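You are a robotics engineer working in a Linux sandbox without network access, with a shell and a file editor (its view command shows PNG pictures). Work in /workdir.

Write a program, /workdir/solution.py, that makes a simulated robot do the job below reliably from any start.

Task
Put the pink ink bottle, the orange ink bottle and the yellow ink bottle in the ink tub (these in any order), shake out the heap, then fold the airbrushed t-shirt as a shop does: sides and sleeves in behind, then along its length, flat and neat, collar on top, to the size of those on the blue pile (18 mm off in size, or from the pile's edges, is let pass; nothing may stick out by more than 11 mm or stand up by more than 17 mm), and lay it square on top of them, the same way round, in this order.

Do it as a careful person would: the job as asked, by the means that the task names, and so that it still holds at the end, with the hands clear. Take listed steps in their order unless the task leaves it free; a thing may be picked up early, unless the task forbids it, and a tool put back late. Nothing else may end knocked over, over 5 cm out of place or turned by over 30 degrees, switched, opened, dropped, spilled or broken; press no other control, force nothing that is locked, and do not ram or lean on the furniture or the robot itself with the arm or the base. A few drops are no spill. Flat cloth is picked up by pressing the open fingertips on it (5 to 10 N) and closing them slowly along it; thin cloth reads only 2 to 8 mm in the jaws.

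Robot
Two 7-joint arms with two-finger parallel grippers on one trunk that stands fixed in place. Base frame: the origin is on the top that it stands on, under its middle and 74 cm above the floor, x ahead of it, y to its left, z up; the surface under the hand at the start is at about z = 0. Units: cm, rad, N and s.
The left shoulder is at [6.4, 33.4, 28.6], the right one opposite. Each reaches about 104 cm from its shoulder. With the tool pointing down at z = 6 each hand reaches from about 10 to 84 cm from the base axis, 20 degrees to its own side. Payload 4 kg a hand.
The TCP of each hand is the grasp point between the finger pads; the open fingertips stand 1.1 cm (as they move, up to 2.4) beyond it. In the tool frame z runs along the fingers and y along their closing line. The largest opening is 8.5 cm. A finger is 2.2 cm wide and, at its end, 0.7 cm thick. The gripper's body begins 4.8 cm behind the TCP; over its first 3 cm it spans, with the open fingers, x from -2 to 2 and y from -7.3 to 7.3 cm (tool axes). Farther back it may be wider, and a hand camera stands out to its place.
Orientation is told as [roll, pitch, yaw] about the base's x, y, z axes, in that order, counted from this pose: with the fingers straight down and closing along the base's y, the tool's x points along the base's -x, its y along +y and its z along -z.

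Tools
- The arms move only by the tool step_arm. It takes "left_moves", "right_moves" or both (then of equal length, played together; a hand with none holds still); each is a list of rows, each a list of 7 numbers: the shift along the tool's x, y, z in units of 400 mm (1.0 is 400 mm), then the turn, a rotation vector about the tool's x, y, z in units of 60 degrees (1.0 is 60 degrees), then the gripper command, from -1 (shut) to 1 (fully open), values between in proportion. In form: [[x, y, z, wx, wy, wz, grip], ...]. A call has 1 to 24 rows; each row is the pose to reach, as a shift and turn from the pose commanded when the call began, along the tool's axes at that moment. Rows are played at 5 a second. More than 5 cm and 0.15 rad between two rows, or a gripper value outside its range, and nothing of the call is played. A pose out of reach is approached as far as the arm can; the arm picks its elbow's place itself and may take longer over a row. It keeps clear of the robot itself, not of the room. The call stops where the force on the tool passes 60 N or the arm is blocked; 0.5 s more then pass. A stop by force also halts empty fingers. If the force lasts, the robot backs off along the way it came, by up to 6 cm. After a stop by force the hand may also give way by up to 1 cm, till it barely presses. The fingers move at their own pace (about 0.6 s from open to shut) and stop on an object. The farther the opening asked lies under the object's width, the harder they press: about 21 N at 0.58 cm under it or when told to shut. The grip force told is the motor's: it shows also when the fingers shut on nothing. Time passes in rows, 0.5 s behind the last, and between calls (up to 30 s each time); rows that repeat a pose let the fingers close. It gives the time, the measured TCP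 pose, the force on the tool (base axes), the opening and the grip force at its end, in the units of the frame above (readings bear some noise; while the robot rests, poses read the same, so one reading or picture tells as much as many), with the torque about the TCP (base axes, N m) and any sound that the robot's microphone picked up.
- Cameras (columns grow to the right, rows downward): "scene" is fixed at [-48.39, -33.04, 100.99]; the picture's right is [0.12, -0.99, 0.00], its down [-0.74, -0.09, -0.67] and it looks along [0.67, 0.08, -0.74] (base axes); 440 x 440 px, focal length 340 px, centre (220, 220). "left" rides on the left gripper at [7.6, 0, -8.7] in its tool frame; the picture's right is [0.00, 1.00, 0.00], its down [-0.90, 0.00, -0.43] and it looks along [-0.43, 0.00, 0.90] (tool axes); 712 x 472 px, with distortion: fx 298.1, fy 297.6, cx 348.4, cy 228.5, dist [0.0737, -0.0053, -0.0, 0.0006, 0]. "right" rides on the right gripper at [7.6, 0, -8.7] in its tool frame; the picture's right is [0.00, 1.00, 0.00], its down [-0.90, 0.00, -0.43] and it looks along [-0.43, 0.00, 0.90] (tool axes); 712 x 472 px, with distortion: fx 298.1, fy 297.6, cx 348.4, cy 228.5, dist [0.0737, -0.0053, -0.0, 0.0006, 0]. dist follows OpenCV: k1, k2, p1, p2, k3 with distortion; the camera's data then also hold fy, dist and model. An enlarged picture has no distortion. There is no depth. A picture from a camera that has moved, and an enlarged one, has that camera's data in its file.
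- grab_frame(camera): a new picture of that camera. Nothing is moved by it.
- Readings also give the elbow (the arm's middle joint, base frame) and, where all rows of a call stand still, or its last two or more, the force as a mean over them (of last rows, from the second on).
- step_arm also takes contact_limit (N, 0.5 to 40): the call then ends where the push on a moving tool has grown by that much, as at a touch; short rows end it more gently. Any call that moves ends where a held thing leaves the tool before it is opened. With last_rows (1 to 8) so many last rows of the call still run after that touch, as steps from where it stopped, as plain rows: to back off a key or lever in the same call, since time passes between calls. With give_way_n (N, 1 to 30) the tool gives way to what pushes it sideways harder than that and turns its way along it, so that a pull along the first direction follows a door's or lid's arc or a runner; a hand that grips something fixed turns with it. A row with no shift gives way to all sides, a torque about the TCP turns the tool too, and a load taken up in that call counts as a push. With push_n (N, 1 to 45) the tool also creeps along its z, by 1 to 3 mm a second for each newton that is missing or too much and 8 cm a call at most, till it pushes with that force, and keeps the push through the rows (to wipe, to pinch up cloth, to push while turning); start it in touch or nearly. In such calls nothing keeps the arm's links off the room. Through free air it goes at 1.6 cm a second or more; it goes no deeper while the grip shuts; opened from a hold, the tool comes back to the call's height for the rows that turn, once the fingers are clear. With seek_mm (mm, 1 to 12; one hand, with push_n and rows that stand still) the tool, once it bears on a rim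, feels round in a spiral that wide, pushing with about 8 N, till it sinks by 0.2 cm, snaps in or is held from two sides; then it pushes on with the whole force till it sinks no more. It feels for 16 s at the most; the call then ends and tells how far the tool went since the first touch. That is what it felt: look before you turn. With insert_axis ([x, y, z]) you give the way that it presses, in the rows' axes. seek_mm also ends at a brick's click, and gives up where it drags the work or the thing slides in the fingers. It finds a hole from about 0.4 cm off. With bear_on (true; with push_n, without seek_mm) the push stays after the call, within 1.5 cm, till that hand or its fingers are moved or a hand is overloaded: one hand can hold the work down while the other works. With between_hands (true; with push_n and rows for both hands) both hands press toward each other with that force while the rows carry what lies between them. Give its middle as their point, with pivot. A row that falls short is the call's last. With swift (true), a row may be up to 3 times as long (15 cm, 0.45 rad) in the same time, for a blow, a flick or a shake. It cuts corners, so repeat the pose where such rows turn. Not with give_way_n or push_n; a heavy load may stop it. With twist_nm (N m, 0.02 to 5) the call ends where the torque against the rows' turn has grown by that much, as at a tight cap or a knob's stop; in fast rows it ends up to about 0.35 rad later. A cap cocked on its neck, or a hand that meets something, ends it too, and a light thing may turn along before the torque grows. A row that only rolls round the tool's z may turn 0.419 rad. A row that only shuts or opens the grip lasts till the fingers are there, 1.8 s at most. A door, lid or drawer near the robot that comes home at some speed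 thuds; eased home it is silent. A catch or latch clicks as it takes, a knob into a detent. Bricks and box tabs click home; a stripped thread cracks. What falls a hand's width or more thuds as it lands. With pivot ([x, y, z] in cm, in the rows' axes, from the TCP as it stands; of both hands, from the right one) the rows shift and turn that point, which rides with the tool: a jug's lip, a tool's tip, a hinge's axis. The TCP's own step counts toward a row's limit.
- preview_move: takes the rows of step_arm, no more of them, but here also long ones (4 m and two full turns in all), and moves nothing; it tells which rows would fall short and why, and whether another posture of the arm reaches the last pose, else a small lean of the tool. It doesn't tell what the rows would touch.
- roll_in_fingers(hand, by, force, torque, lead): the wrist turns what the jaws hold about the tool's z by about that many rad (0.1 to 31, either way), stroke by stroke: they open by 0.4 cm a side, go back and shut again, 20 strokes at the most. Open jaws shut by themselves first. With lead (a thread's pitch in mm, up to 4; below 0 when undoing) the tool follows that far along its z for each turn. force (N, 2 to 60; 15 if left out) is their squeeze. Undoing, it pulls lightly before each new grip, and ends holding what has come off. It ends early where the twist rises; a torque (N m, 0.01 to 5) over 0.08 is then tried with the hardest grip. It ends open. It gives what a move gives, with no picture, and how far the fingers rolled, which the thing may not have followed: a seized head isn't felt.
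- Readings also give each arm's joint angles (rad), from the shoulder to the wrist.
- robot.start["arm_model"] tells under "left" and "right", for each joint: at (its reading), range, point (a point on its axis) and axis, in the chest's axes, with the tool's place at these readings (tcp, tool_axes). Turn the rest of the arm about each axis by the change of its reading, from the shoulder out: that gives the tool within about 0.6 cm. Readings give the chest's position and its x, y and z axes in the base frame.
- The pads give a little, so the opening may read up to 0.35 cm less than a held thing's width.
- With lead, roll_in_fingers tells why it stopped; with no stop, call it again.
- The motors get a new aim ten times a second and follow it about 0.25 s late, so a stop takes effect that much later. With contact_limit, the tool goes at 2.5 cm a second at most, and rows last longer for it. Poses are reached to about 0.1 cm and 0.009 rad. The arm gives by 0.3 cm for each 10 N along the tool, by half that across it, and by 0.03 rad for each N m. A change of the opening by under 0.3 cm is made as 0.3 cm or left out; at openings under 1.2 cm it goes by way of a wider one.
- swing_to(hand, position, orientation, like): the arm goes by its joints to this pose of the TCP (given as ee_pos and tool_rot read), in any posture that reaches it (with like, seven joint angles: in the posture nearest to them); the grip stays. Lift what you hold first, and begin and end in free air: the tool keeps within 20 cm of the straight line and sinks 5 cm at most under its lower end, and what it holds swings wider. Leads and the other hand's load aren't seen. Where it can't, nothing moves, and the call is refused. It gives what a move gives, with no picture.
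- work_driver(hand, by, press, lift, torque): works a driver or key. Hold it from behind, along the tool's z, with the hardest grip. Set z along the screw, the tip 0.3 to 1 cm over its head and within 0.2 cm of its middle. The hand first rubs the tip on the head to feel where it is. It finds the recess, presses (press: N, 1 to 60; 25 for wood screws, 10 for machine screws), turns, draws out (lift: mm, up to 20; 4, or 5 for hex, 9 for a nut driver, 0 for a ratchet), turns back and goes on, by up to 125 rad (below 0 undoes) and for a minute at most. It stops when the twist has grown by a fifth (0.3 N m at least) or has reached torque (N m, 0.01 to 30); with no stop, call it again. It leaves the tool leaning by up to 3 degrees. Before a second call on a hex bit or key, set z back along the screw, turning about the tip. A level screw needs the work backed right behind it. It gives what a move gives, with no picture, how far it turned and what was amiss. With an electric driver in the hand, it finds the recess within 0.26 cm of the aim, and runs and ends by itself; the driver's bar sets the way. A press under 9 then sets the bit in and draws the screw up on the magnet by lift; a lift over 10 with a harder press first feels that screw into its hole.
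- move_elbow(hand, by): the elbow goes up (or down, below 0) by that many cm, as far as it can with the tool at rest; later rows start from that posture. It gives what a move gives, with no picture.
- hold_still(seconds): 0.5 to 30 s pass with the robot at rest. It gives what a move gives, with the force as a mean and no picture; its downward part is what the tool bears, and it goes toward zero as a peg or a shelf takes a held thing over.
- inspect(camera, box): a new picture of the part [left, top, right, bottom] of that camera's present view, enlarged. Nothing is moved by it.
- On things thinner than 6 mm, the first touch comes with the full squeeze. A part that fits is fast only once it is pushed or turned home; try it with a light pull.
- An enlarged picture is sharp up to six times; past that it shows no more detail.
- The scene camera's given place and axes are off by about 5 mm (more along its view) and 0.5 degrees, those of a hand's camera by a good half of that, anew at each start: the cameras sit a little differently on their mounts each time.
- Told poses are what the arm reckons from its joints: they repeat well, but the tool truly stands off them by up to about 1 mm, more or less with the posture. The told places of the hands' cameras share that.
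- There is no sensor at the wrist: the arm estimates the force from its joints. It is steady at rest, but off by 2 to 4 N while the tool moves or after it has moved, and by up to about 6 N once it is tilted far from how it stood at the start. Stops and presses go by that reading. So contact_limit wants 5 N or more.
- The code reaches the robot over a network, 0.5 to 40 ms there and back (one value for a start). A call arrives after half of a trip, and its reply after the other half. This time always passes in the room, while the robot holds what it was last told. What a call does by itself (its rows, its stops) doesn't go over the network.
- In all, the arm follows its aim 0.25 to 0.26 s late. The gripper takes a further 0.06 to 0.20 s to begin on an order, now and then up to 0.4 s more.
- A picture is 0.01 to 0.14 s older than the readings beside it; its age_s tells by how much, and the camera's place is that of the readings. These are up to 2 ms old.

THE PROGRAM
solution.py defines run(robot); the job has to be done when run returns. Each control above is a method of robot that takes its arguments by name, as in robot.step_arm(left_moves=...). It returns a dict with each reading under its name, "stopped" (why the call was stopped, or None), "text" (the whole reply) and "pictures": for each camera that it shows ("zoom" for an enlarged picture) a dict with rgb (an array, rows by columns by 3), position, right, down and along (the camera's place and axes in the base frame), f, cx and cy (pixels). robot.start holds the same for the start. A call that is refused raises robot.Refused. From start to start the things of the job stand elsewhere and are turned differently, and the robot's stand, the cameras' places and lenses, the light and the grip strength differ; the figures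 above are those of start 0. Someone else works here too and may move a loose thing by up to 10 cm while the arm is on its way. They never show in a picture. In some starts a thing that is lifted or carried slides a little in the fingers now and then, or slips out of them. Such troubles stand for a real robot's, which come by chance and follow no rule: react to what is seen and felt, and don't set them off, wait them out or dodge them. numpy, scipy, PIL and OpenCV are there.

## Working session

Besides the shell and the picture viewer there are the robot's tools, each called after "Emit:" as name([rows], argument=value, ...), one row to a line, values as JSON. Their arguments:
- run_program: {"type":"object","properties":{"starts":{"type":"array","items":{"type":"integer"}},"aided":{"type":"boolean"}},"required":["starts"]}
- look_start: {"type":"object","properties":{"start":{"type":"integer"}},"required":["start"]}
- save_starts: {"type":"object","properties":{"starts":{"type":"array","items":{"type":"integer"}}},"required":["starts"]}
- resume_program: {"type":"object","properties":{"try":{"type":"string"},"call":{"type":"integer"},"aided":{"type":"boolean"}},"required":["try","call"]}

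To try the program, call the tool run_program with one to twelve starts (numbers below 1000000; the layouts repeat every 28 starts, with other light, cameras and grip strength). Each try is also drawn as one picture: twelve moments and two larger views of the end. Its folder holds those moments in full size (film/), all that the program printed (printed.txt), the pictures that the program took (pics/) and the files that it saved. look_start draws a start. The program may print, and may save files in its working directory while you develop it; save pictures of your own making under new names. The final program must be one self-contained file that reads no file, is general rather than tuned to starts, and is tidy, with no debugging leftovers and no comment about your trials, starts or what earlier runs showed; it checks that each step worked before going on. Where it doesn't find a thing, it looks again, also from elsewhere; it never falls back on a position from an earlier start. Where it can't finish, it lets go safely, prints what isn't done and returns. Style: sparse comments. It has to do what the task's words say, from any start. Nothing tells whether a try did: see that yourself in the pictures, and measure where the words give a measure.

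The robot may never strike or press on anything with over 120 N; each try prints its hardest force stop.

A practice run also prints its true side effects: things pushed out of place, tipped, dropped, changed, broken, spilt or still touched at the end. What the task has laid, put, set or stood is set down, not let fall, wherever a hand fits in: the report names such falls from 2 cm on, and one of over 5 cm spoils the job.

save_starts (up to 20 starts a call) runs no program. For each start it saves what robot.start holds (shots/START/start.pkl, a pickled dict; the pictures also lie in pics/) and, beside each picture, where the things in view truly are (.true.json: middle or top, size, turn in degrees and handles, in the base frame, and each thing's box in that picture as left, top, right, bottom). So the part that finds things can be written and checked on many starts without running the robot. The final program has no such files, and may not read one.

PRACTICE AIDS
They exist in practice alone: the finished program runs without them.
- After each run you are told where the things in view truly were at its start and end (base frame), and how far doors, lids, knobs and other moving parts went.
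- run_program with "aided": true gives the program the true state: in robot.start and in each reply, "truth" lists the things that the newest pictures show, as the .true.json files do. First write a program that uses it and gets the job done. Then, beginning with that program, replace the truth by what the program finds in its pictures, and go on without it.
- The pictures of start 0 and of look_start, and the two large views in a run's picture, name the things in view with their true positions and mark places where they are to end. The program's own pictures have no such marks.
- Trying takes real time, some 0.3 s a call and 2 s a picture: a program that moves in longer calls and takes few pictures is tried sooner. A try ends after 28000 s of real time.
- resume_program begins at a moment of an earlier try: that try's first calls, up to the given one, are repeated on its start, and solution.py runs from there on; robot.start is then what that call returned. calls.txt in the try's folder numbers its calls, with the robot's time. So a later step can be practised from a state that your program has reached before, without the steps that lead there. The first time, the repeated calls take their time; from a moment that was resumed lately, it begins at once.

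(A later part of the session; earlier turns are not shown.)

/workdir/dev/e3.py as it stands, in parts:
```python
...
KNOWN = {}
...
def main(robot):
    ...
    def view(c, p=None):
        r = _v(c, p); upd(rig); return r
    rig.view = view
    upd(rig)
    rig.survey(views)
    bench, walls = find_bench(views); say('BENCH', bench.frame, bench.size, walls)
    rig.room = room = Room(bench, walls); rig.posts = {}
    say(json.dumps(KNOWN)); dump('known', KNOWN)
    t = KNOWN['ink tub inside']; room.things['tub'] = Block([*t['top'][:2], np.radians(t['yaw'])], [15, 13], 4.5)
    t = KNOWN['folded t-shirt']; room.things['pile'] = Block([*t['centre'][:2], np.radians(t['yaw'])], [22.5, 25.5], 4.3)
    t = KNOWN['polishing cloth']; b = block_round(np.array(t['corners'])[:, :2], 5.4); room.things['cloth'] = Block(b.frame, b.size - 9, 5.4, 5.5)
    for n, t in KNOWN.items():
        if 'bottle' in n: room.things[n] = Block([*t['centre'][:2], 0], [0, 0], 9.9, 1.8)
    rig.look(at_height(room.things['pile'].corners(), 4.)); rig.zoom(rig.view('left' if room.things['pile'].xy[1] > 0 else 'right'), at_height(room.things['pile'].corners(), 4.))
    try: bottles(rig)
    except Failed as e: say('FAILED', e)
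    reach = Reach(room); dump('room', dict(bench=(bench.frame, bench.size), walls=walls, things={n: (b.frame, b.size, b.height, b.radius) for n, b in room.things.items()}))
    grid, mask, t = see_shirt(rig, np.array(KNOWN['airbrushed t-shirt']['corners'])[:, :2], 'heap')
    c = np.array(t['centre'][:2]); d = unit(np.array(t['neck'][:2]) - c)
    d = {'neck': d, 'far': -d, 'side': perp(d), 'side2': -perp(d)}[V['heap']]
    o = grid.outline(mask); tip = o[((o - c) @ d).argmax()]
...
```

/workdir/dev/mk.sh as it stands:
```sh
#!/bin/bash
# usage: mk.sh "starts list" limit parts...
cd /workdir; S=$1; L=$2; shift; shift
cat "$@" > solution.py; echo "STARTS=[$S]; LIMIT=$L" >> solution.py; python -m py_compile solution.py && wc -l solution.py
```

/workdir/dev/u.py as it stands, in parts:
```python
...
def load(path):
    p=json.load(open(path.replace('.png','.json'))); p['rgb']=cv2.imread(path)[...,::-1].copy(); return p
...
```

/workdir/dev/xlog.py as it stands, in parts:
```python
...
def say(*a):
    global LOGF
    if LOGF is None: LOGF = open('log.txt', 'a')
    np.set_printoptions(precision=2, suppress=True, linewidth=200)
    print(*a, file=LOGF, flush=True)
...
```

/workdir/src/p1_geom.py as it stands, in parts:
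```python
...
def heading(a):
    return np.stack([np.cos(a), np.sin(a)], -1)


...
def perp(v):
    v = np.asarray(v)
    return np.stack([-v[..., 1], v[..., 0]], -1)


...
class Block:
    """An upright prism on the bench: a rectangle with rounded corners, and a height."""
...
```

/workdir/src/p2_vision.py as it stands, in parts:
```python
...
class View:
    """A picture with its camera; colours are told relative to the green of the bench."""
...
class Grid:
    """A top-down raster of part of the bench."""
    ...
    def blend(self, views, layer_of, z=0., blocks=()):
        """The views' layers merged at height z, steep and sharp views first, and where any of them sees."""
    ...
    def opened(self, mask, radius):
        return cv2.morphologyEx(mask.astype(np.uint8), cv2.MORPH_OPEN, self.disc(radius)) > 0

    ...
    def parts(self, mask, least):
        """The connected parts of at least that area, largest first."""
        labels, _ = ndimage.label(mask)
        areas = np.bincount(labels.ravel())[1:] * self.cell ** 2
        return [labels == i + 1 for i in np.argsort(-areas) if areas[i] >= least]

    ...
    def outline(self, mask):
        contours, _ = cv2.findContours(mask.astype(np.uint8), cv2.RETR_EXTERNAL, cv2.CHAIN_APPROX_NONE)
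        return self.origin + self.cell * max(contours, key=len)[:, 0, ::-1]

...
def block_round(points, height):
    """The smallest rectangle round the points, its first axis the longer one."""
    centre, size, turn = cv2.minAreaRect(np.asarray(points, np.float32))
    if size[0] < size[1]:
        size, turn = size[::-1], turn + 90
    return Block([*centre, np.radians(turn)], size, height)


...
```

```bash
cd /workdir; python - <<'E'
import json,glob
for s in range(28):
    names={}
    for c in ('scene','left','right'):
        for x in json.load(open(f'shots/{s}/pics/000_{c}.true.json'))['things']: names.setdefault(x['name'],[]).append(c[0])
    print(s,{k:''.join(v) for k,v in names.items()})
for x in json.load(open('shots/3/pics/000_scene.true.json'))['things']:
    if 'fold' in x['name']: print(x)
E
```

```text
0 {'pink ink bottle': 'slr', 'ink tub inside': 'slr', 'orange ink bottle': 'slr', 'yellow ink bottle': 'slr', 'airbrushed t-shirt': 'slr', 'polishing cloth': 'slr'}
1 {'pink ink bottle': 'slr', 'ink tub inside': 'slr', 'orange ink bottle': 'slr', 'yellow ink bottle': 'slr', 'airbrushed t-shirt': 'slr', 'polishing cloth': 'slr', 'folded t-shirt': 'ssllrr', 'ink tub': 'slr'}
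2 {'pink ink bottle': 'slr', 'ink tub inside': 'slr', 'orange ink bottle': 'slr', 'yellow ink bottle': 'slr', 'airbrushed t-shirt': 'slr', 'folded t-shirt': 'slr'}
3 {'pink ink bottle': 'slr', 'ink tub inside': 'slr', 'orange ink bottle': 'slr', 'yellow ink bottle': 'slr', 'airbrushed t-shirt': 'slr', 'ink tub': 'slr', 'folded t-shirt': 'ssllrr'}
4 {'pink ink bottle': 'slr', 'ink tub inside': 'slr', 'orange ink bottle': 'slr', 'yellow ink bottle': 'slr', 'airbrushed t-shirt': 'slr', 'polishing cloth': 'slr', 'folded t-shirt': 'ssllrr'}
5 {'pink ink bottle': 'slr', 'ink tub inside': 'slr', 'orange ink bottle': 'slr', 'yellow ink bottle': 'slr', 'airbrushed t-shirt': 'slr', 'polishing cloth': 'slr', 'ink tub': 'slr', 'folded t-shirt': 'ssllrr'}
6 {'pink ink bottle': 'slr', 'ink tub inside': 'slr', 'orange ink bottle': 'slr', 'yellow ink bottle': 'slr', 'airbrushed t-shirt': 'slr', 'polishing cloth': 'slr', 'folded t-shirt': 'ssllrr', 'ink tub': 'slr'}
7 {'pink ink bottle': 'slr', 'ink tub inside': 'slr', 'orange ink bottle': 'slr', 'yellow ink bottle': 'slr', 'airbrushed t-shirt': 'slr', 'ink tub': 'slr', 'folded t-shirt': 'ssllrr'}
8 {'pink ink bottle': 'slr', 'ink tub inside': 'slr', 'orange ink bottle': 'slr', 'yellow ink bottle': 'slr', 'airbrushed t-shirt': 'slr', 'folded t-shirt': 'ssllrr', 'polishing cloth': 'slr'}
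9 {'pink ink bottle': 'slr', 'ink tub inside': 'slr', 'orange ink bottle': 'slr', 'yellow ink bottle': 'slr', 'airbrushed t-shirt': 'slr', 'folded t-shirt': 'ssllrr', 'ink tub': 'slr'}
10 {'pink ink bottle': 'slr', 'ink tub inside': 'slr', 'orange ink bottle': 'slr', 'yellow ink bottle': 'slr', 'airbrushed t-shirt': 'slr', 'ink tub': 'slr', 'folded t-shirt': 'ssllrr'}
11 {'pink ink bottle': 'slr', 'ink tub inside': 'slr', 'orange ink bottle': 'slr', 'yellow ink bottle': 'slr', 'airbrushed t-shirt': 'slr', 'ink tub': 'slr', 'folded t-shirt': 'ssllrr'}
12 {'pink ink bottle': 'slr', 'ink tub inside': 'slr', 'orange ink bottle': 'slr', 'yellow ink bottle': 'slr', 'airbrushed t-shirt': 'slr', 'ink tub': 'slr'}
13 {'pink ink bottle': 'slr', 'ink tub inside': 'slr', 'orange ink bottle': 'slr', 'yellow ink bottle': 'slr', 'airbrushed t-shirt': 'slr', 'ink tub': 'slr'}
14 {'pink ink bottle': 'slr', 'ink tub inside': 'slr', 'orange ink bottle': 'slr', 'yellow ink bottle': 'slr', 'airbrushed t-shirt': 'slr', 'folded t-shirt': 'ssllrr', 'ink tub': 'slr'}
15 {'pink ink bottle': 'slr', 'ink tub inside': 'slr', 'orange ink bottle': 'slr', 'yellow ink bottle': 'slr', 'airbrushed t-shirt': 'slr', 'ink tub': 'slr', 'folded t-shirt': 'ssllrr'}
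16 {'pink ink bottle': 'slr', 'ink tub inside': 'slr', 'orange ink bottle': 'slr', 'yellow ink bottle': 'slr', 'airbrushed t-shirt': 'slr', 'polishing cloth': 'slr', 'ink tub': 'slr'}
17 {'pink ink bottle': 'slr', 'orange ink bottle': 'slr', 'yellow ink bottle': 'slr', 'airbrushed t-shirt': 'slr', 'polishing cloth': 'slr'}
18 {'pink ink bottle': 'slr', 'ink tub inside': 'slr', 'orange ink bottle': 'slr', 'yellow ink bottle': 'slr', 'airbrushed t-shirt': 'slr', 'polishing cloth': 'slr', 'folded t-shirt': 'ssllrr'}
19 {'pink ink bottle': 'slr', 'ink tub inside': 'slr', 'orange ink bottle': 'slr', 'yellow ink bottle': 'slr', 'airbrushed t-shirt': 'slr', 'folded t-shirt': 'ssllrr', 'ink tub': 'slr'}
20 {'pink ink bottle': 'slr', 'ink tub inside': 'slr', 'orange ink bottle': 'slr', 'yellow ink bottle': 'slr', 'airbrushed t-shirt': 'slr', 'ink tub': 'slr', 'folded t-shirt': 'slr'}
21 {'pink ink bottle': 'slr', 'ink tub inside': 'slr', 'orange ink bottle': 'slr', 'yellow ink bottle': 'slr', 'airbrushed t-shirt': 'slr', 'ink tub': 'slr'}
22 {'pink ink bottle': 'slr', 'ink tub inside': 'slr', 'orange ink bottle': 'slr', 'yellow ink bottle': 'slr', 'airbrushed t-shirt': 'slr', 'ink tub': 'slr', 'folded t-shirt': 'ssllrr'}
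23 {'pink ink bottle': 'slr', 'ink tub inside': 'slr', 'orange ink bottle': 'slr', 'yellow ink bottle': 'slr', 'airbrushed t-shirt': 'slr', 'ink tub': 'slr'}
24 {'pink ink bottle': 'slr', 'ink tub inside': 'slr', 'orange ink bottle': 'slr', 'yellow ink bottle': 'slr', 'airbrushed t-shirt': 'slr', 'folded t-shirt': 'ssllrr'}
25 {'pink ink bottle': 'slr', 'ink tub inside': 'slr', 'orange ink bottle': 'slr', 'yellow ink bottle': 'slr', 'airbrushed t-shirt': 'slr', 'ink tub': 'slr', 'folded t-shirt': 'ssllrr'}
26 {'pink ink bottle': 'slr', 'ink tub inside': 'slr', 'orange ink bottle': 'slr', 'yellow ink bottle': 'slr', 'airbrushed t-shirt': 'slr', 'ink tub': 'slr', 'folded t-shirt': 'ssllrr'}
27 {'pink ink bottle': 'slr', 'ink tub inside': 'slr', 'orange ink bottle': 'slr', 'yellow ink bottle': 'slr', 'airbrushed t-shirt': 'slr', 'ink tub': 'slr'}
{'name': 'folded t-shirt', 'centre': [33.0, 81.1, 3.1], 'size': [21.5, 24.4, 2.1], 'yaw': 83.0, 'tilt': 0, 'foot_top_z': [2.1, 4.1], 'box': [358, 189, 440, 248]}
{'name': 'folded t-shirt', 'centre': [32.1, 81.4, 1.0], 'size': [21.5, 24.4, 2.1], 'yaw': 81.0, 'tilt': 0, 'foot_top_z': [-0.2, 2.2], 'box': [355, 205, 440, 252]}
```

```bash
cd /workdir; python - <<'E'
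p='dev/e3.py'; s=open(p).read()
a=s.index("    t = KNOWN['ink tub inside']; room"); b=s.index("    for n, t in KNOWN.items():\n        if 'bottle'")
s=s[:a]+'''    heap = np.array(KNOWN['airbrushed t-shirt']['centre'][:2]); b = bench
    l = heading(b.frame[2]); l = l * np.sign((heap - b.xy) @ l); n = perp(heading(b.frame[2])) * walls[0]
    o = b.xy + l * b.size[0] / 2 + n * b.size[1] / 2
    W = lambda a, bb: o - a * l - bb * n
    t = KNOWN.get('ink tub inside', {'top': W(93, 55), 'yaw': 90}); room.things['tub'] = Block([*t['top'][:2], np.radians(t['yaw'])], [15, 13], 4.5)
    t = KNOWN.get('folded t-shirt', {'centre': W(17, 56), 'yaw': np.degrees(b.frame[2])}); room.things['pile'] = Block([*t['centre'][:2], np.radians(t['yaw'])], np.array([22.5, 25.5]) + (0 if 'name' in t else 5), 4.3)
    g = Grid([W(83, 16)], 22, .4); m = g.parts(g.opened(g.blend(views, View.warm, 1.5)[0] > .5, 2.), 60)
    if m: b = block_round(g.outline(m[0]), 5.4); room.things['cloth'] = Block(b.frame, np.maximum(b.size - 9, 0), 5.4, 5.5)
    else: room.things['cloth'] = Block([*W(82.5, 17), 0], [0, 0], 5.4, 12); say('NO CLOTH SEEN')
    say('THINGS', {n: (b.frame, b.size) for n, b in room.things.items()})
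'''+s[b:]
open(p,'w').write(s)
E
dev/mk.sh "0,1,8,17,5,4,3,20,13,2,24,14" 3000 src/p1_geom.py src/p2_vision.py src/p3_rig.py src/p5_plan.py dev/xlog.py dev/e3.py
for k in 0 3; do time python dev/fake.py $k; grep -v '^\[' /tmp/fake_start$k/log.txt | cut -c1-260; tail -1 /tmp/fake_start$k/log.txt | cut -c1-200; done
```

```text
1090 solution.py
^^^^^^^^^^^^^^^^^^^^^^^^^^^^^^^^^^^^^^^^^^^^^^^^^^^^^^^^^^^^^^^^^^^^^^^^^^^^^^^^^^^^^^^^^^^^^^^^^^^^^^^^^^^^^^^^^^^^^^^^^^^^^^^^^^^^^^^^^^^^^^^^^^^^^^^^^^^^^^^^^^^^^^^^^^^^^^^
  File "solution.py", line 863, in plan_lay
    raise Failed('no place to lay the shirt')
Failed: no place to lay the shirt

VARIANT {'mode': 'push', 'd': 0, 'o': 4.0, 'heap': 'neck', 'hold': 'top', 'dir': 1.5707963267948966, 'slack': 0.8}
BENCH [ 30.75 -15.75   1.57] [153.5  80.5] [-1]
{"pink ink bottle": {"name": "pink ink bottle", "centre": [2.4, -17.3, 5.0], "size": [3.6, 3.6, 9.9], "yaw": -85.0, "tilt": 0, "foot_top_z": [0.0, 9.9]}, "ink tub inside": {"name": "ink tub inside", "top": [16.1, 0.3, 0.4], "size": [14.0, 12.0], "yaw": -78.0},
THINGS {'mast': (array([-2.,  0.,  0.]), array([12.,  2.])), 'left': (array([ 6., 33.,  0.]), array([0., 0.])), 'right': (array([  6., -33.,   0.]), array([0., 0.])), 'tub': (array([16.1 ,  0.3 , -1.36]), array([15., 13.])), 'pile': (array([ 15.  , -75.5 ,   1
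BOTTLE yellow ink bottle left 4.0 3.2 [ 24.4  -16.6    7.    -1.22   0.    -0.     6.  ] [18.64  0.84  7.4  -1.2   0.   -0.    5.  ]
  now [24.4, -16.6, 5.0] [ 24.4 -16.6]
  held [24.4, -16.6, 5.0] 0 {'name': 'ink tub inside', 'top': [16.1, 0.3, 0.4], 'size': [14.0, 12.0], 'yaw': -78.0}
  put [24.4, -16.6, 5.0] 0 [18.64  0.84]
BOTTLE orange ink bottle right 3.9 3.0 [  9.7  -15.6    7.     1.1   -0.14  -0.27   6.  ] [14.46 -3.52  7.4   0.51 -0.26 -0.15  5.  ]
  now [9.7, -15.6, 5.0] [  9.7 -15.6]
  held [9.7, -15.6, 5.0] 0 {'name': 'ink tub inside', 'top': [16.1, 0.3, 0.4], 'size': [14.0, 12.0], 'yaw': -78.0}
  put [9.7, -15.6, 5.0] 0 [14.46 -3.52]
BOTTLE pink ink bottle left 2.3 1.3 [  2.4  -17.3    7.     0.83  -0.2   -0.22   6.  ] [13.05  3.13  7.4  -0.56 -0.25  0.16  5.  ]
  now [2.4, -17.3, 5.0] [  2.4 -17.3]
  held [2.4, -17.3, 5.0] 0 {'name': 'ink tub inside', 'top': [16.1, 0.3, 0.4], 'size': [14.0, 12.0], 'yaw': -78.0}
  put [2.4, -17.3, 5.0] 0 [13.05  3.13]
SEEN heap area 332 {'own_corners': [[53.5, -83.7, 0.2], [48.9, -77.7, 0.1], [49.9, -68.2, 0.8], [55.6, -75.8, 1.3]], 'neck': [50.1, -67.3, 0.4], 'lies_open': 0.19, 'top_z': 8.6}
PLAN 0 19.6 {'right': array([ 47.07, -67.93,   2.22,  -1.34,  -0.  ,   0.  ,   4.  ])} [ 23.5  -20.5    2.09]
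HANG {'own_corners': [[53.5, -83.7, 0.2], [48.9, -77.7, 0.1], [49.9, -68.2, 0.8], [55.6, -75.8, 1.3]], 'neck': [50.1, -67.3, 0.4], 'corners': [[39.0, -76.9, 0.2], [44.3, -88.9, 3.3], [58.2, -86.6, 1.4], [48.7, -66.0, 0.6]]}
SEEN line0 area 350 {'own_corners': [[53.5, -83.7, 0.2], [48.9, -77.7, 0.1], [49.9, -68.2, 0.8], [55.6, -75.8, 1.3]], 'neck': [50.1, -67.3, 0.4], 'lies_open': 0.19, 'top_z': 8.6}
LENGTH 29.308019380367547
PLAN 1 17.7 {'right': array([ 55.36, -89.82,   2.39,  -1.1 ,   0.14,  -0.27,   4.  ])} [ 35.5  -26.5    1.83]
HANG {'own_corners': [[53.5, -83.7, 0.2], [48.9, -77.7, 0.1], [49.9, -68.2, 0.8], [55.6, -75.8, 1.3]], 'neck': [50.1, -67.3, 0.4], 'corners': [[39.0, -76.9, 0.2], [44.3, -88.9, 3.3], [58.2, -86.6, 1.4], [48.7, -66.0, 0.6]]}
SEEN line1 area 334 {'own_corners': [[53.5, -83.7, 0.2], [48.9, -77.7, 0.1], [49.9, -68.2, 0.8], [55.6, -75.8, 1.3]], 'neck': [50.1, -67.3, 0.4], 'lies_open': 0.19, 'top_z': 8.6}
LENGTH 29.42600890368925
Traceback (most recent call last):
  File "solution.py", line 1010, in run
    main(robot)
    ~~~~^^^^^^^
  File "solution.py", line 1072, in main
    sc, starts, keys, ready, fr = plan_lay(rig, reach, two(rig, a, b, V), span, 38, foot, lambda F: np.minimum(np.minimum(reach.of_pair(to_world(F, [0, 30]), to_world(F, [-35, -7])), reach.of_pair(to_world(F, [0, -30]), to_world(F, [-35, 7]))), 5))
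                                  ~~~~~~~~^^^^^^^^^^^^^^^^^^^^^^^^^^^^^^^^^^^^^^^^^^^^^^^^^^^^^^^^^^^^^^^^^^^^^^^^^^^^^^^^^^^^^^^^^^^^^^^^^^^^^^^^^^^^^^^^^^^^^^^^^^^^^^^^^^^^^^^^^^^^^^^^^^^^^^^^^^^^^^^^^^^^^^^^^^^^^^^^^^^^^^^^^^^^^^^^^^^^^^^^^^^^^^
  File "solution.py", line 863, in plan_lay
    raise Failed('no place to lay the shirt')
Failed: no place to lay the shirt


^^^^^^^^^^^^^^^^^^^^^^^^^^^^^^^^^^^^^^^^^^^^^^^^^^^^^^^^^^^^^^^^^^^^^^^^^^^^^^^^^^^^^^^^^^^^^^^^^^^^^^^^^^^^^^^^^^^^^^^^^^^^^^^^^^^^^^^^^^^^^^^^^^^^^^^^^^^^^^^^^^^^^^^^^^^^^^^
  File "solution.py", line 863, in plan_lay
    raise Failed('no place to lay the shirt')
Failed: no place to lay the shirt

VARIANT {'mode': 'push', 'd': 0, 'o': 4.0, 'heap': 'neck', 'hold': 'top', 'dir': 1.5707963267948966, 'slack': 0.8}
BENCH [15.   25.5   1.57] [145.  80.] [1]
{"pink ink bottle": {"name": "pink ink bottle", "centre": [42.7, 20.0, 5.0], "size": [3.6, 3.6, 9.9], "yaw": 73.0, "tilt": 0, "foot_top_z": [0.0, 9.9], "box": [449, 175, 501, 223]}, "ink tub inside": {"name": "ink tub inside", "top": [30.3, 7.0, 0.4], "size": 
THINGS {'mast': (array([-2.,  0.,  0.]), array([12.,  2.])), 'left': (array([ 6., 33.,  0.]), array([0., 0.])), 'right': (array([  6., -33.,   0.]), array([0., 0.])), 'tub': (array([30.3 ,  7.  ,  1.75]), array([15., 13.])), 'pile': (array([32.1 , 81.4 ,  1.41
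BOTTLE pink ink bottle left 4.0 3.2 [42.7  20.    7.   -0.34  0.   -0.    6.  ] [33.25  4.07  7.4  -0.82  0.   -0.    5.  ]
  now [42.7, 20.0, 5.0] [42.7 20. ]
  held [42.7, 20.0, 5.0] 0 {'name': 'ink tub inside', 'top': [30.3, 7.0, 0.4], 'size': [14.0, 12.0], 'yaw': 100.0}
  put [42.7, 20.0, 5.0] 0 [33.25  4.07]
BOTTLE orange ink bottle left 4.0 3.2 [33.2  22.    7.   -0.38  0.   -0.    6.  ] [32.07 10.77  7.4  -0.71  0.   -0.    5.  ]
  now [33.2, 22.0, 5.0] [33.2 22. ]
  held [33.2, 22.0, 5.0] 0 {'name': 'ink tub inside', 'top': [30.3, 7.0, 0.4], 'size': [14.0, 12.0], 'yaw': 100.0}
  put [33.2, 22.0, 5.0] 0 [32.07 10.77]
BOTTLE yellow ink bottle right 4.0 2.9 [25.9  19.5   7.    1.21  0.    0.    6.  ] [27.74  6.55  7.4   0.16  0.    0.    5.  ]
  now [25.9, 19.5, 5.0] [25.9 19.5]
  held [25.9, 19.5, 5.0] 0 {'name': 'ink tub inside', 'top': [30.3, 7.0, 0.4], 'size': [14.0, 12.0], 'yaw': 100.0}
  put [25.9, 19.5, 5.0] 0 [27.74  6.55]
SEEN heap area 456 {'own_corners': [[-12.0, 89.9, 0.2], [-7.5, 83.9, 0.1], [-8.4, 74.4, 0.8], [-14.2, 81.9, 1.3]], 'neck': [-8.5, 73.5, 0.4], 'lies_open': 0.19, 'top_z': 8.6}
PLAN 0 19.8 {'left': array([-6.83, 74.49,  2.22,  1.66,  0.  , -0.  ,  4.  ])} [32.  37.   5.5]
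HANG {'own_corners': [[-12.0, 89.9, 0.2], [-7.5, 83.9, 0.1], [-8.4, 74.4, 0.8], [-14.2, 81.9, 1.3]], 'neck': [-8.5, 73.5, 0.4], 'corners': [[2.5, 83.2, 0.2], [-3.0, 95.1, 3.4], [-16.8, 92.8, 1.4], [-7.2, 72.3, 0.6]]}
SEEN line0 area 453 {'own_corners': [[-12.0, 89.9, 0.2], [-7.5, 83.9, 0.1], [-8.4, 74.4, 0.8], [-14.2, 81.9, 1.3]], 'neck': [-8.5, 73.5, 0.4], 'lies_open': 0.19, 'top_z': 8.6}
LENGTH 32.156025873854496
PLAN 1 12.8 {'left': array([-19.02,  97.78,   2.36,  -0.3 ,  -0.22,   0.07,   4.  ])} [32.  37.   5.5]
HANG {'own_corners': [[-12.0, 89.9, 0.2], [-7.5, 83.9, 0.1], [-8.4, 74.4, 0.8], [-14.2, 81.9, 1.3]], 'neck': [-8.5, 73.5, 0.4], 'corners': [[2.5, 83.2, 0.2], [-3.0, 95.1, 3.4], [-16.8, 92.8, 1.4], [-7.2, 72.3, 0.6]]}
SEEN line1 area 453 {'own_corners': [[-12.0, 89.9, 0.2], [-7.5, 83.9, 0.1], [-8.4, 74.4, 0.8], [-14.2, 81.9, 1.3]], 'neck': [-8.5, 73.5, 0.4], 'lies_open': 0.19, 'top_z': 8.6}
LENGTH 32.156025873854496
Traceback (most recent call last):
  File "solution.py", line 1010, in run
    main(robot)
    ~~~~^^^^^^^
  File "solution.py", line 1072, in main
    sc, starts, keys, ready, fr = plan_lay(rig, reach, two(rig, a, b, V), span, 38, foot, lambda F: np.minimum(np.minimum(reach.of_pair(to_world(F, [0, 30]), to_world(F, [-35, -7])), reach.of_pair(to_world(F, [0, -30]), to_world(F, [-35, 7]))), 5))
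                                  ~~~~~~~~^^^^^^^^^^^^^^^^^^^^^^^^^^^^^^^^^^^^^^^^^^^^^^^^^^^^^^^^^^^^^^^^^^^^^^^^^^^^^^^^^^^^^^^^^^^^^^^^^^^^^^^^^^^^^^^^^^^^^^^^^^^^^^^^^^^^^^^^^^^^^^^^^^^^^^^^^^^^^^^^^^^^^^^^^^^^^^^^^^^^^^^^^^^^^^^^^^^^^^^^^^^^^^
  File "solution.py", line 863, in plan_lay
    raise Failed('no place to lay the shirt')
Failed: no place to lay the shirt


real	0m30.641s
user	0m30.081s
sys	0m0.748s

real	0m30.090s
user	0m29.484s
sys	0m0.768s
```

Emit:
run_program(starts=[0,1,8,17,5,4,3,20,13,2,24,14], aided=true)

```text
start 0: the program ran to its end; ended at 248 s after 114 calls; force stops 0; side effects: none; picture: runs/005_start0/film.png
truly, at the start (base frame, cm): pink ink bottle middle [2.4, -17.3, 5.0], turned -85.0 degrees; ink tub inside top [16.1, 0.3, 0.4], turned -78.0 degrees; orange ink bottle middle [9.7, -15.6, 5.0], turned -109.0 degrees; yellow ink bottle middle [24.4, -16.6, 5.0], turned -80.0 degrees; airbrushed t-shirt middle [49.1, -79.4, 3.2], its own corners (two of the hem, then the upper outer ends) [[53.5, -83.7, 0.2], [48.9, -77.7, 0.1], [49.9, -68.2, 0.8], [55.6, -75.8, 1.3]], the middle of its top edge [50.1, -67.3, 0.4], 19% lying open; polishing cloth middle [54.2, -10.0, 2.0], its own corners [[54.3, -11.1, 0.1], [58.7, -0.9, 0.1], [56.5, -2.0, 3.8], [45.2, -23.0, 0.1]], 29% lying open
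truly, at the end (base frame, cm): pink ink bottle middle [13.0, 3.3, 5.4], turned -165.0 degrees; ink tub inside top [16.1, 0.3, 0.4], turned -78.0 degrees; orange ink bottle middle [14.4, -3.5, 5.4], turned -142.0 degrees; yellow ink bottle middle [18.6, 0.9, 5.4], turned -79.0 degrees; airbrushed t-shirt middle [49.5, 18.3, 1.8], its own corners (two of the hem, then the upper outer ends) [[57.9, 33.5, 0.4], [64.3, 22.8, 3.6], [29.5, 12.3, 0.5], [47.1, 10.9, 5.3]], the middle of its top edge [39.6, 15.1, 0.3], 31% lying open; polishing cloth middle [54.2, -10.0, 2.0], its own corners [[54.3, -11.1, 0.1], [58.7, -0.9, 0.1], [56.5, -2.0, 3.8], [45.2, -23.0, 0.1]], 29% lying open

start 1: the program ran to its end; ended at 268 s after 116 calls; force stops 0; side effects: none; picture: runs/005_start1/film.png
truly, at the start (base frame, cm): pink ink bottle middle [6.7, -20.0, 5.0], turned -115.0 degrees; ink tub inside top [20.4, -5.1, 0.4], turned -57.0 degrees; orange ink bottle middle [19.4, -21.4, 5.0], turned -106.0 degrees; yellow ink bottle middle [25.5, -20.4, 5.0], turned -106.0 degrees; airbrushed t-shirt middle [58.0, -77.7, 3.2], its own corners (two of the hem, then the upper outer ends) [[62.6, -81.8, 0.2], [57.8, -75.9, 0.1], [58.4, -66.4, 0.8], [64.4, -73.8, 1.3]], the middle of its top edge [58.5, -65.5, 0.4], 19% lying open; polishing cloth middle [59.2, -15.0, 2.0], its own corners [[59.3, -16.1, 0.1], [63.7, -5.9, 0.1], [61.5, -7.0, 3.8], [50.2, -28.0, 0.1]], 29% lying open; folded t-shirt middle [21.9, -79.9, 3.1], turned -89.0 degrees; folded t-shirt middle [22.8, -79.5, 1.0], turned -92.0 degrees; ink tub middle [20.4, -5.1, 2.3], turned -57.0 degrees
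truly, at the end (base frame, cm): pink ink bottle middle [22.4, -3.7, 5.4], turned -134.0 degrees; ink tub inside top [20.4, -5.1, 0.4], turned -57.0 degrees; orange ink bottle middle [16.6, -3.5, 5.4], turned -170.0 degrees; yellow ink bottle middle [20.2, -9.4, 5.4], turned -159.0 degrees; airbrushed t-shirt middle [44.3, 22.7, 1.2], its own corners (two of the hem, then the upper outer ends) [[24.4, 10.2, 0.8], [42.7, 4.2, 1.3], [65.8, 19.7, 0.7], [29.9, 25.9, 0.1]], the middle of its top edge [51.3, 27.1, 0.2], 52% lying open

start 8: the program ran to its end; ended at 249 s after 114 calls; force stops 0; side effects: none; picture: runs/005_start8/film.png
truly, at the start (base frame, cm): pink ink bottle middle [10.4, -11.3, 5.0], turned -115.0 degrees; ink tub inside top [19.1, 6.6, 0.4], turned -96.0 degrees; orange ink bottle middle [18.5, -13.2, 5.0], turned -112.0 degrees; yellow ink bottle middle [29.0, -12.3, 5.0], turned -120.0 degrees; airbrushed t-shirt middle [57.2, -70.4, 3.2], its own corners (two of the hem, then the upper outer ends) [[61.4, -74.9, 0.2], [57.1, -68.7, 0.1], [58.5, -59.3, 0.8], [63.9, -67.1, 1.3]], the middle of its top edge [58.7, -58.4, 0.4], 19% lying open; folded t-shirt middle [17.4, -69.9, 3.1], turned -87.0 degrees; polishing cloth middle [59.2, -5.0, 2.0], its own corners [[59.3, -6.1, 0.1], [63.7, 4.1, 0.1], [61.5, 3.0, 3.8], [50.2, -18.0, 0.1]], 29% lying open; folded t-shirt middle [18.4, -69.3, 1.0], turned -90.0 degrees
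truly, at the end (base frame, cm): pink ink bottle middle [16.4, 3.5, 5.4], turned -162.0 degrees; ink tub inside top [19.1, 6.6, 0.4], turned -96.0 degrees; orange ink bottle middle [21.7, 6.3, 5.4], turned -104.0 degrees; yellow ink bottle middle [17.0, 10.2, 5.4], turned -121.0 degrees; airbrushed t-shirt middle [36.0, 34.1, 1.1], its own corners (two of the hem, then the upper outer ends) [[18.5, 19.9, 0.4], [17.0, 49.0, 1.1], [54.4, 51.0, 0.8], [21.8, 22.0, 0.1]], the middle of its top edge [46.9, 26.4, 0.3], 58% lying open

start 17: the program ran to its end; ended at 246 s after 108 calls; force stops 0; side effects: ts tee is still touched; picture: runs/005_start17/film.png
truly, at the start (base frame, cm): pink ink bottle middle [1.3, -24.2, 5.0], turned -93.0 degrees; orange ink bottle middle [14.8, -29.4, 5.0], turned -109.0 degrees; yellow ink bottle middle [23.5, -23.5, 5.0], turned -73.0 degrees; airbrushed t-shirt middle [49.7, -81.9, 3.2], its own corners (two of the hem, then the upper outer ends) [[52.7, -87.3, 0.2], [50.0, -80.2, 0.1], [53.5, -71.4, 0.8], [57.0, -80.2, 1.3]], the middle of its top edge [53.9, -70.5, 0.4], 19% lying open; polishing cloth middle [54.2, -20.0, 2.0], its own corners [[54.3, -21.1, 0.1], [58.7, -10.9, 0.1], [56.5, -12.0, 3.8], [45.2, -33.0, 0.1]], 29% lying open
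truly, at the end (base frame, cm): orange ink bottle middle [17.9, -11.0, 5.4], turned -77.0 degrees; airbrushed t-shirt middle [46.6, -8.5, 50.3], its own corners (two of the hem, then the upper outer ends) [[56.5, -2.8, 33.5], [65.7, 8.1, 59.5], [44.5, -13.6, 47.1], [44.5, -13.4, 33.6]], the middle of its top edge [35.5, -11.9, 43.0], 16% lying open
 reply = getattr(self.robot, tool)(**arguments)
           ~~~~~~~~~~~~^^
Refused: row 1 steps farther than a row can; nothing moved

start 5: the program ran to its end; ended at 209 s after 97 calls; force stops 0; side effects: none; picture: runs/005_start5/film.png
truly, at the start (base frame, cm): pink ink bottle middle [9.4, -10.9, 5.0], turned -70.0 degrees; ink tub inside top [19.9, 3.9, 0.4], turned -92.0 degrees; orange ink bottle middle [19.4, -14.4, 5.0], turned -121.0 degrees; yellow ink bottle middle [27.6, -11.3, 5.0], turned -114.0 degrees; airbrushed t-shirt middle [46.7, -73.3, 3.2], its own corners (two of the hem, then the upper outer ends) [[49.4, -78.9, 0.2], [47.1, -71.7, 0.1], [51.3, -63.1, 0.8], [54.1, -72.1, 1.3]], the middle of its top edge [51.7, -62.3, 0.4], 19% lying open; polishing cloth middle [59.2, -5.0, 2.0], its own corners [[59.3, -6.1, 0.1], [63.7, 4.1, 0.1], [61.5, 3.0, 3.8], [50.2, -18.0, 0.1]], 29% lying open; ink tub middle [19.9, 3.9, 2.3], turned -92.0 degrees; folded t-shirt middle [22.5, -71.0, 3.1], turned -93.0 degrees; folded t-shirt middle [23.4, -71.0, 1.0], turned -96.0 degrees
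truly, at the end (base frame, cm): pink ink bottle middle [17.3, 0.5, 5.4], turned -115.0 degrees; orange ink bottle middle [22.7, 3.7, 5.4], turned -106.0 degrees; yellow ink bottle middle [17.7, 7.3, 5.4], turned -86.0 degrees; airbrushed t-shirt middle [49.8, 45.6, 1.3], its own corners (two of the hem, then the upper outer ends) [[56.6, 23.9, 0.2], [54.6, 24.0, 0.7], [30.0, 49.1, 0.3], [42.1, 57.7, 0.1]], the middle of its top edge [52.0, 65.9, 0.2], 44% lying open; polishing cloth middle [59.2, -5.0, 2.0], its own corners [[59.3, -6.1, 0.1], [63.7, 4.1, 0.1], [61.5, 3.0, 3.8], [50.2, -18.0, 0.1]], 29% lying open

start 4: the program ran to its end; ended at 254 s after 117 calls; force stops 0; side effects: none; picture: runs/005_start4/film.png
truly, at the start (base frame, cm): pink ink bottle middle [10.2, -19.2, 5.0], turned -94.0 degrees; ink tub inside top [17.8, -4.9, 0.4], turned -108.0 degrees; orange ink bottle middle [17.2, -23.9, 5.0], turned -76.0 degrees; yellow ink bottle middle [26.5, -18.2, 5.0], turned -95.0 degrees; airbrushed t-shirt middle [55.2, -78.5, 3.2], its own corners (two of the hem, then the upper outer ends) [[60.1, -82.3, 0.2], [54.9, -76.8, 0.1], [54.9, -67.3, 0.8], [61.4, -74.2, 1.3]], the middle of its top edge [54.9, -66.4, 0.4], 19% lying open; polishing cloth middle [59.2, -15.0, 2.0], its own corners [[59.3, -16.1, 0.1], [63.7, -5.9, 0.1], [61.5, -7.0, 3.8], [50.2, -28.0, 0.1]], 29% lying open; folded t-shirt middle [21.6, -80.4, 3.1], turned -88.0 degrees; folded t-shirt middle [22.6, -79.8, 1.0], turned -90.0 degrees
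truly, at the end (base frame, cm): pink ink bottle middle [14.6, -7.3, 5.4], turned -125.0 degrees; ink tub inside top [17.8, -4.9, 0.4], turned -108.0 degrees; orange ink bottle middle [17.4, -23.9, 5.0], turned -86.0 degrees; yellow ink bottle middle [20.3, -5.7, 5.4], turned -97.0 degrees; airbrushed t-shirt middle [31.8, 30.2, 1.9], its own corners (two of the hem, then the upper outer ends) [[16.1, 14.0, 1.9], [26.1, 32.7, 2.2], [42.9, 17.8, 0.1], [37.6, 28.7, 4.9]], the middle of its top edge [43.5, 32.7, 0.2], 29% lying open

start 3: the program ran to its end; ended at 280 s after 121 calls; force stops 0; side effects: none; picture: runs/005_start3/film.png
truly, at the start (base frame, cm): pink ink bottle middle [42.7, 20.0, 5.0], turned 73.0 degrees; ink tub inside top [30.3, 7.0, 0.4], turned 100.0 degrees; orange ink bottle middle [33.2, 22.0, 5.0], turned 127.0 degrees; yellow ink bottle middle [25.9, 19.5, 5.0], turned 97.0 degrees; airbrushed t-shirt middle [-7.6, 85.6, 3.2], its own corners (two of the hem, then the upper outer ends) [[-12.0, 89.9, 0.2], [-7.5, 83.9, 0.1], [-8.4, 74.4, 0.8], [-14.2, 81.9, 1.3]], the middle of its top edge [-8.5, 73.5, 0.4], 19% lying open; ink tub middle [30.3, 7.0, 2.3], turned 100.0 degrees; folded t-shirt middle [33.0, 81.1, 3.1], turned 83.0 degrees; folded t-shirt middle [32.1, 81.4, 1.0], turned 81.0 degrees
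truly, at the end (base frame, cm): pink ink bottle middle [33.3, 4.1, 5.4], turned 46.0 degrees; ink tub inside top [30.3, 7.0, 0.4], turned 100.0 degrees; orange ink bottle middle [32.1, 10.8, 5.4], turned 109.0 degrees; yellow ink bottle middle [27.9, 6.5, 5.4], turned 37.0 degrees; airbrushed t-shirt middle [30.7, -9.2, 2.1], its own corners (two of the hem, then the upper outer ends) [[45.8, -8.4, 0.6], [35.8, 6.2, 6.2], [8.2, -15.5, 0.6], [31.6, -25.5, 2.4]], the middle of its top edge [26.1, -6.4, 0.2], 34% lying open

start 20: the program ran to its end; ended at 176 s after 83 calls; force stops 0; side effects: ts tee is still touched; picture: runs/005_start20/film.png
truly, at the start (base frame, cm): pink ink bottle middle [44.3, 22.1, 5.0], turned 84.0 degrees; ink tub inside top [29.6, 4.8, 0.4], turned 95.0 degrees; orange ink bottle middle [30.0, 20.1, 5.0], turned 89.0 degrees; yellow ink bottle middle [21.5, 19.6, 5.0], turned 107.0 degrees; airbrushed t-shirt middle [4.6, 83.7, 3.2], its own corners (two of the hem, then the upper outer ends) [[1.9, 89.2, 0.2], [4.2, 82.0, 0.1], [0.1, 73.4, 0.8], [-2.8, 82.4, 1.3]], the middle of its top edge [-0.3, 72.6, 0.4], 19% lying open; ink tub middle [29.6, 4.8, 2.3], turned 95.0 degrees; folded t-shirt middle [29.0, 83.7, 3.1], turned 89.0 degrees
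truly, at the end (base frame, cm): pink ink bottle middle [32.3, 1.6, 5.4], turned 50.0 degrees; ink tub inside top [29.7, 4.8, 0.4], turned 95.0 degrees; orange ink bottle middle [31.8, 8.4, 5.4], turned 89.0 degrees; yellow ink bottle middle [27.2, 4.6, 5.4], turned 42.0 degrees; airbrushed t-shirt middle [18.5, 48.9, 2.8], its own corners (two of the hem, then the upper outer ends) [[33.0, 28.8, 11.9], [22.9, 43.7, 0.2], [13.8, 64.6, 0.7], [19.7, 59.1, 1.5]], the middle of its top edge [6.8, 53.8, 1.0], 26% lying open; ink tub middle [29.7, 4.8, 2.3], turned 95.0 degrees; polishing cloth middle [-9.1, 15.0, 2.0], its own corners [[-9.3, 16.1, 0.1], [-13.7, 6.0, 0.1], [-11.5, 7.0, 3.8], [-0.2, 28.0, 0.1]], 29% lying open
 reply = getattr(self.robot, tool)(**arguments)
           ~~~~~~~~~~~~^^
Refused: row 1 steps farther than a row can; nothing moved

start 13: the program ran to its end; ended at 106 s after 57 calls; force stops 0; side effects: none; picture: runs/005_start13/film.png
truly, at the start (base frame, cm): pink ink bottle middle [41.2, 22.3, 5.0], turned 52.0 degrees; ink tub inside top [30.1, 7.1, 0.4], turned 84.0 degrees; orange ink bottle middle [31.7, 24.2, 5.0], turned 60.0 degrees; yellow ink bottle middle [21.9, 20.8, 5.0], turned 125.0 degrees; airbrushed t-shirt middle [-7.6, 77.2, 3.2], its own corners (two of the hem, then the upper outer ends) [[-13.1, 80.1, 0.2], [-7.0, 75.6, 0.1], [-5.2, 66.2, 0.8], [-12.9, 71.8, 1.3]], the middle of its top edge [-5.1, 65.3, 0.4], 19% lying open; ink tub middle [30.1, 7.1, 2.3], turned 84.0 degrees
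truly, at the end (base frame, cm): pink ink bottle middle [32.2, 3.4, 5.4], turned 21.0 degrees; ink tub inside top [30.2, 7.1, 0.4], turned 84.0 degrees; orange ink bottle middle [32.8, 10.2, 5.4], turned 42.0 degrees; yellow ink bottle middle [27.5, 7.4, 5.4], turned 47.0 degrees; airbrushed t-shirt middle [-7.6, 77.2, 3.2], its own corners (two of the hem, then the upper outer ends) [[-13.1, 80.1, 0.2], [-7.0, 75.6, 0.1], [-5.2, 66.2, 0.8], [-12.9, 71.8, 1.3]], the middle of its top edge [-5.1, 65.3, 0.4], 19% lying open; ink tub middle [30.2, 7.1, 2.3], turned 84.0 degrees; polishing cloth middle [-9.2, 15.0, 2.0], its own corners [[-9.3, 16.1, 0.1], [-13.7, 5.9, 0.1], [-11.5, 7.0, 3.8], [-0.2, 28.0, 0.1]], 29% lying open; folded t-shirt middle [32.8, 79.8, 3.1], turned 73.0 degrees; folded t-shirt middle [31.8, 79.7, 1.0], turned 70.0 degrees
^^^^^^^^^^^^
  File "solution.py", line 577, in travel
    raise Failed(f'the {hand} arm did not get there ({stopped})')
<run_path>.Failed: the left arm did not get there (stopped in row 2 (left hand): the arm was blocked (upper arm on something outside); the commanded pose is now the measured one)

start 2: the program ran to its end; ended at 284 s after 126 calls; force stops 0; side effects: none; picture: runs/005_start2/film.png
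truly, at the start (base frame, cm): pink ink bottle middle [23.6, -7.6, 5.0], turned 51.0 degrees; ink tub inside top [7.8, -12.3, 0.4], turned 53.0 degrees; orange ink bottle middle [19.9, -1.8, 5.0], turned 51.0 degrees; yellow ink bottle middle [8.8, 3.7, 5.0], turned 35.0 degrees; airbrushed t-shirt middle [41.5, 64.9, 3.2], its own corners (two of the hem, then the upper outer ends) [[42.7, 71.0, 0.2], [40.1, 63.9, 0.1], [31.7, 59.5, 0.8], [34.8, 68.4, 1.3]], the middle of its top edge [30.9, 59.1, 0.4], 19% lying open; folded t-shirt middle [61.4, 36.4, 3.1], turned 40.0 degrees
truly, at the end (base frame, cm): pink ink bottle middle [11.8, -11.1, 5.4], turned 35.0 degrees; ink tub inside top [7.8, -12.3, 0.4], turned 53.0 degrees; orange ink bottle middle [7.6, -16.6, 5.4], turned 159.0 degrees; yellow ink bottle middle [5.7, -10.8, 5.4], turned -28.0 degrees; airbrushed t-shirt middle [20.1, 22.9, 2.2], its own corners (two of the hem, then the upper outer ends) [[22.4, 16.4, 2.1], [22.9, 18.4, 0.2], [36.2, 45.8, 0.3], [1.7, 13.6, 1.0]], the middle of its top edge [25.0, 23.0, 0.6], 25% lying open; folded t-shirt middle [61.4, 36.4, 3.1], turned 40.0 degrees; folded t-shirt middle [60.8, 37.1, 1.0], turned 37.0 degrees

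start 24: the program ran to its end; ended at 268 s after 118 calls; force stops 0; side effects: none; picture: runs/005_start24/film.png
truly, at the start (base frame, cm): pink ink bottle middle [28.6, -13.3, 5.0], turned 35.0 degrees; ink tub inside top [13.2, -17.6, 0.4], turned 52.0 degrees; orange ink bottle middle [25.0, -8.2, 5.0], turned 24.0 degrees; yellow ink bottle middle [16.5, -1.3, 5.0], turned 59.0 degrees; airbrushed t-shirt middle [42.4, 62.4, 3.2], its own corners (two of the hem, then the upper outer ends) [[43.8, 68.4, 0.2], [41.0, 61.3, 0.1], [32.4, 57.2, 0.8], [35.9, 66.1, 1.3]], the middle of its top edge [31.6, 56.9, 0.4], 19% lying open; folded t-shirt middle [66.2, 34.1, 3.1], turned 56.0 degrees; folded t-shirt middle [64.5, 34.0, 1.0], turned 54.0 degrees
truly, at the end (base frame, cm): pink ink bottle middle [17.1, -16.5, 5.4], turned 22.0 degrees; orange ink bottle middle [11.0, -16.0, 5.4], turned 109.0 degrees; yellow ink bottle middle [13.1, -21.7, 5.4], turned 90.0 degrees; airbrushed t-shirt middle [26.6, 10.3, 1.7], its own corners (two of the hem, then the upper outer ends) [[41.7, -0.3, 2.7], [46.9, 8.8, 0.3], [25.7, 25.1, 0.4], [20.1, 13.2, 5.0]], the middle of its top edge [24.1, 8.8, 3.8], 32% lying open; polishing cloth middle [-10.1, 17.1, 2.0], its own corners [[-9.4, 18.0, 0.1], [-19.7, 14.0, 0.1], [-17.3, 13.1, 3.8], [5.5, 20.0, 0.1]], 29% lying open; ink tub middle [13.2, -17.6, 2.3], turned 52.0 degrees

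start 14: the program ran to its end; ended at 274 s after 119 calls; force stops 0; side effects: none; picture: runs/005_start14/film.png
truly, at the start (base frame, cm): pink ink bottle middle [39.5, -15.6, 5.0], turned 42.0 degrees; ink tub inside top [18.2, -18.8, 0.4], turned 46.0 degrees; orange ink bottle middle [31.0, -7.1, 5.0], turned 84.0 degrees; yellow ink bottle middle [23.0, -4.1, 5.0], turned 39.0 degrees; airbrushed t-shirt middle [52.0, 58.7, 3.2], its own corners (two of the hem, then the upper outer ends) [[51.6, 64.9, 0.2], [50.9, 57.3, 0.1], [43.8, 51.0, 0.8], [44.7, 60.5, 1.3]], the middle of its top edge [43.1, 50.5, 0.4], 19% lying open; folded t-shirt middle [73.4, 35.6, 3.1], turned 49.0 degrees; folded t-shirt middle [72.1, 35.9, 1.0], turned 47.0 degrees; ink tub middle [18.2, -18.8, 2.3], turned 46.0 degrees
truly, at the end (base frame, cm): pink ink bottle middle [22.2, -18.2, 5.4], turned 25.0 degrees; ink tub inside top [18.2, -18.8, 0.4], turned 46.0 degrees; orange ink bottle middle [16.3, -17.0, 5.4], turned 101.0 degrees; yellow ink bottle middle [17.6, -23.0, 5.4], turned 175.0 degrees; airbrushed t-shirt middle [44.6, 26.6, 1.3], its own corners (two of the hem, then the upper outer ends) [[19.8, 13.9, 0.2], [40.9, 35.6, 1.2], [67.9, 18.2, 0.1], [48.3, 24.3, 1.5]], the middle of its top edge [52.3, 30.6, 0.2], 37% lying open; folded t-shirt middle [73.4, 35.6, 3.1], turned 49.0 degrees; folded t-shirt middle [72.1, 35.9, 1.0], turned 47.0 degrees
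```

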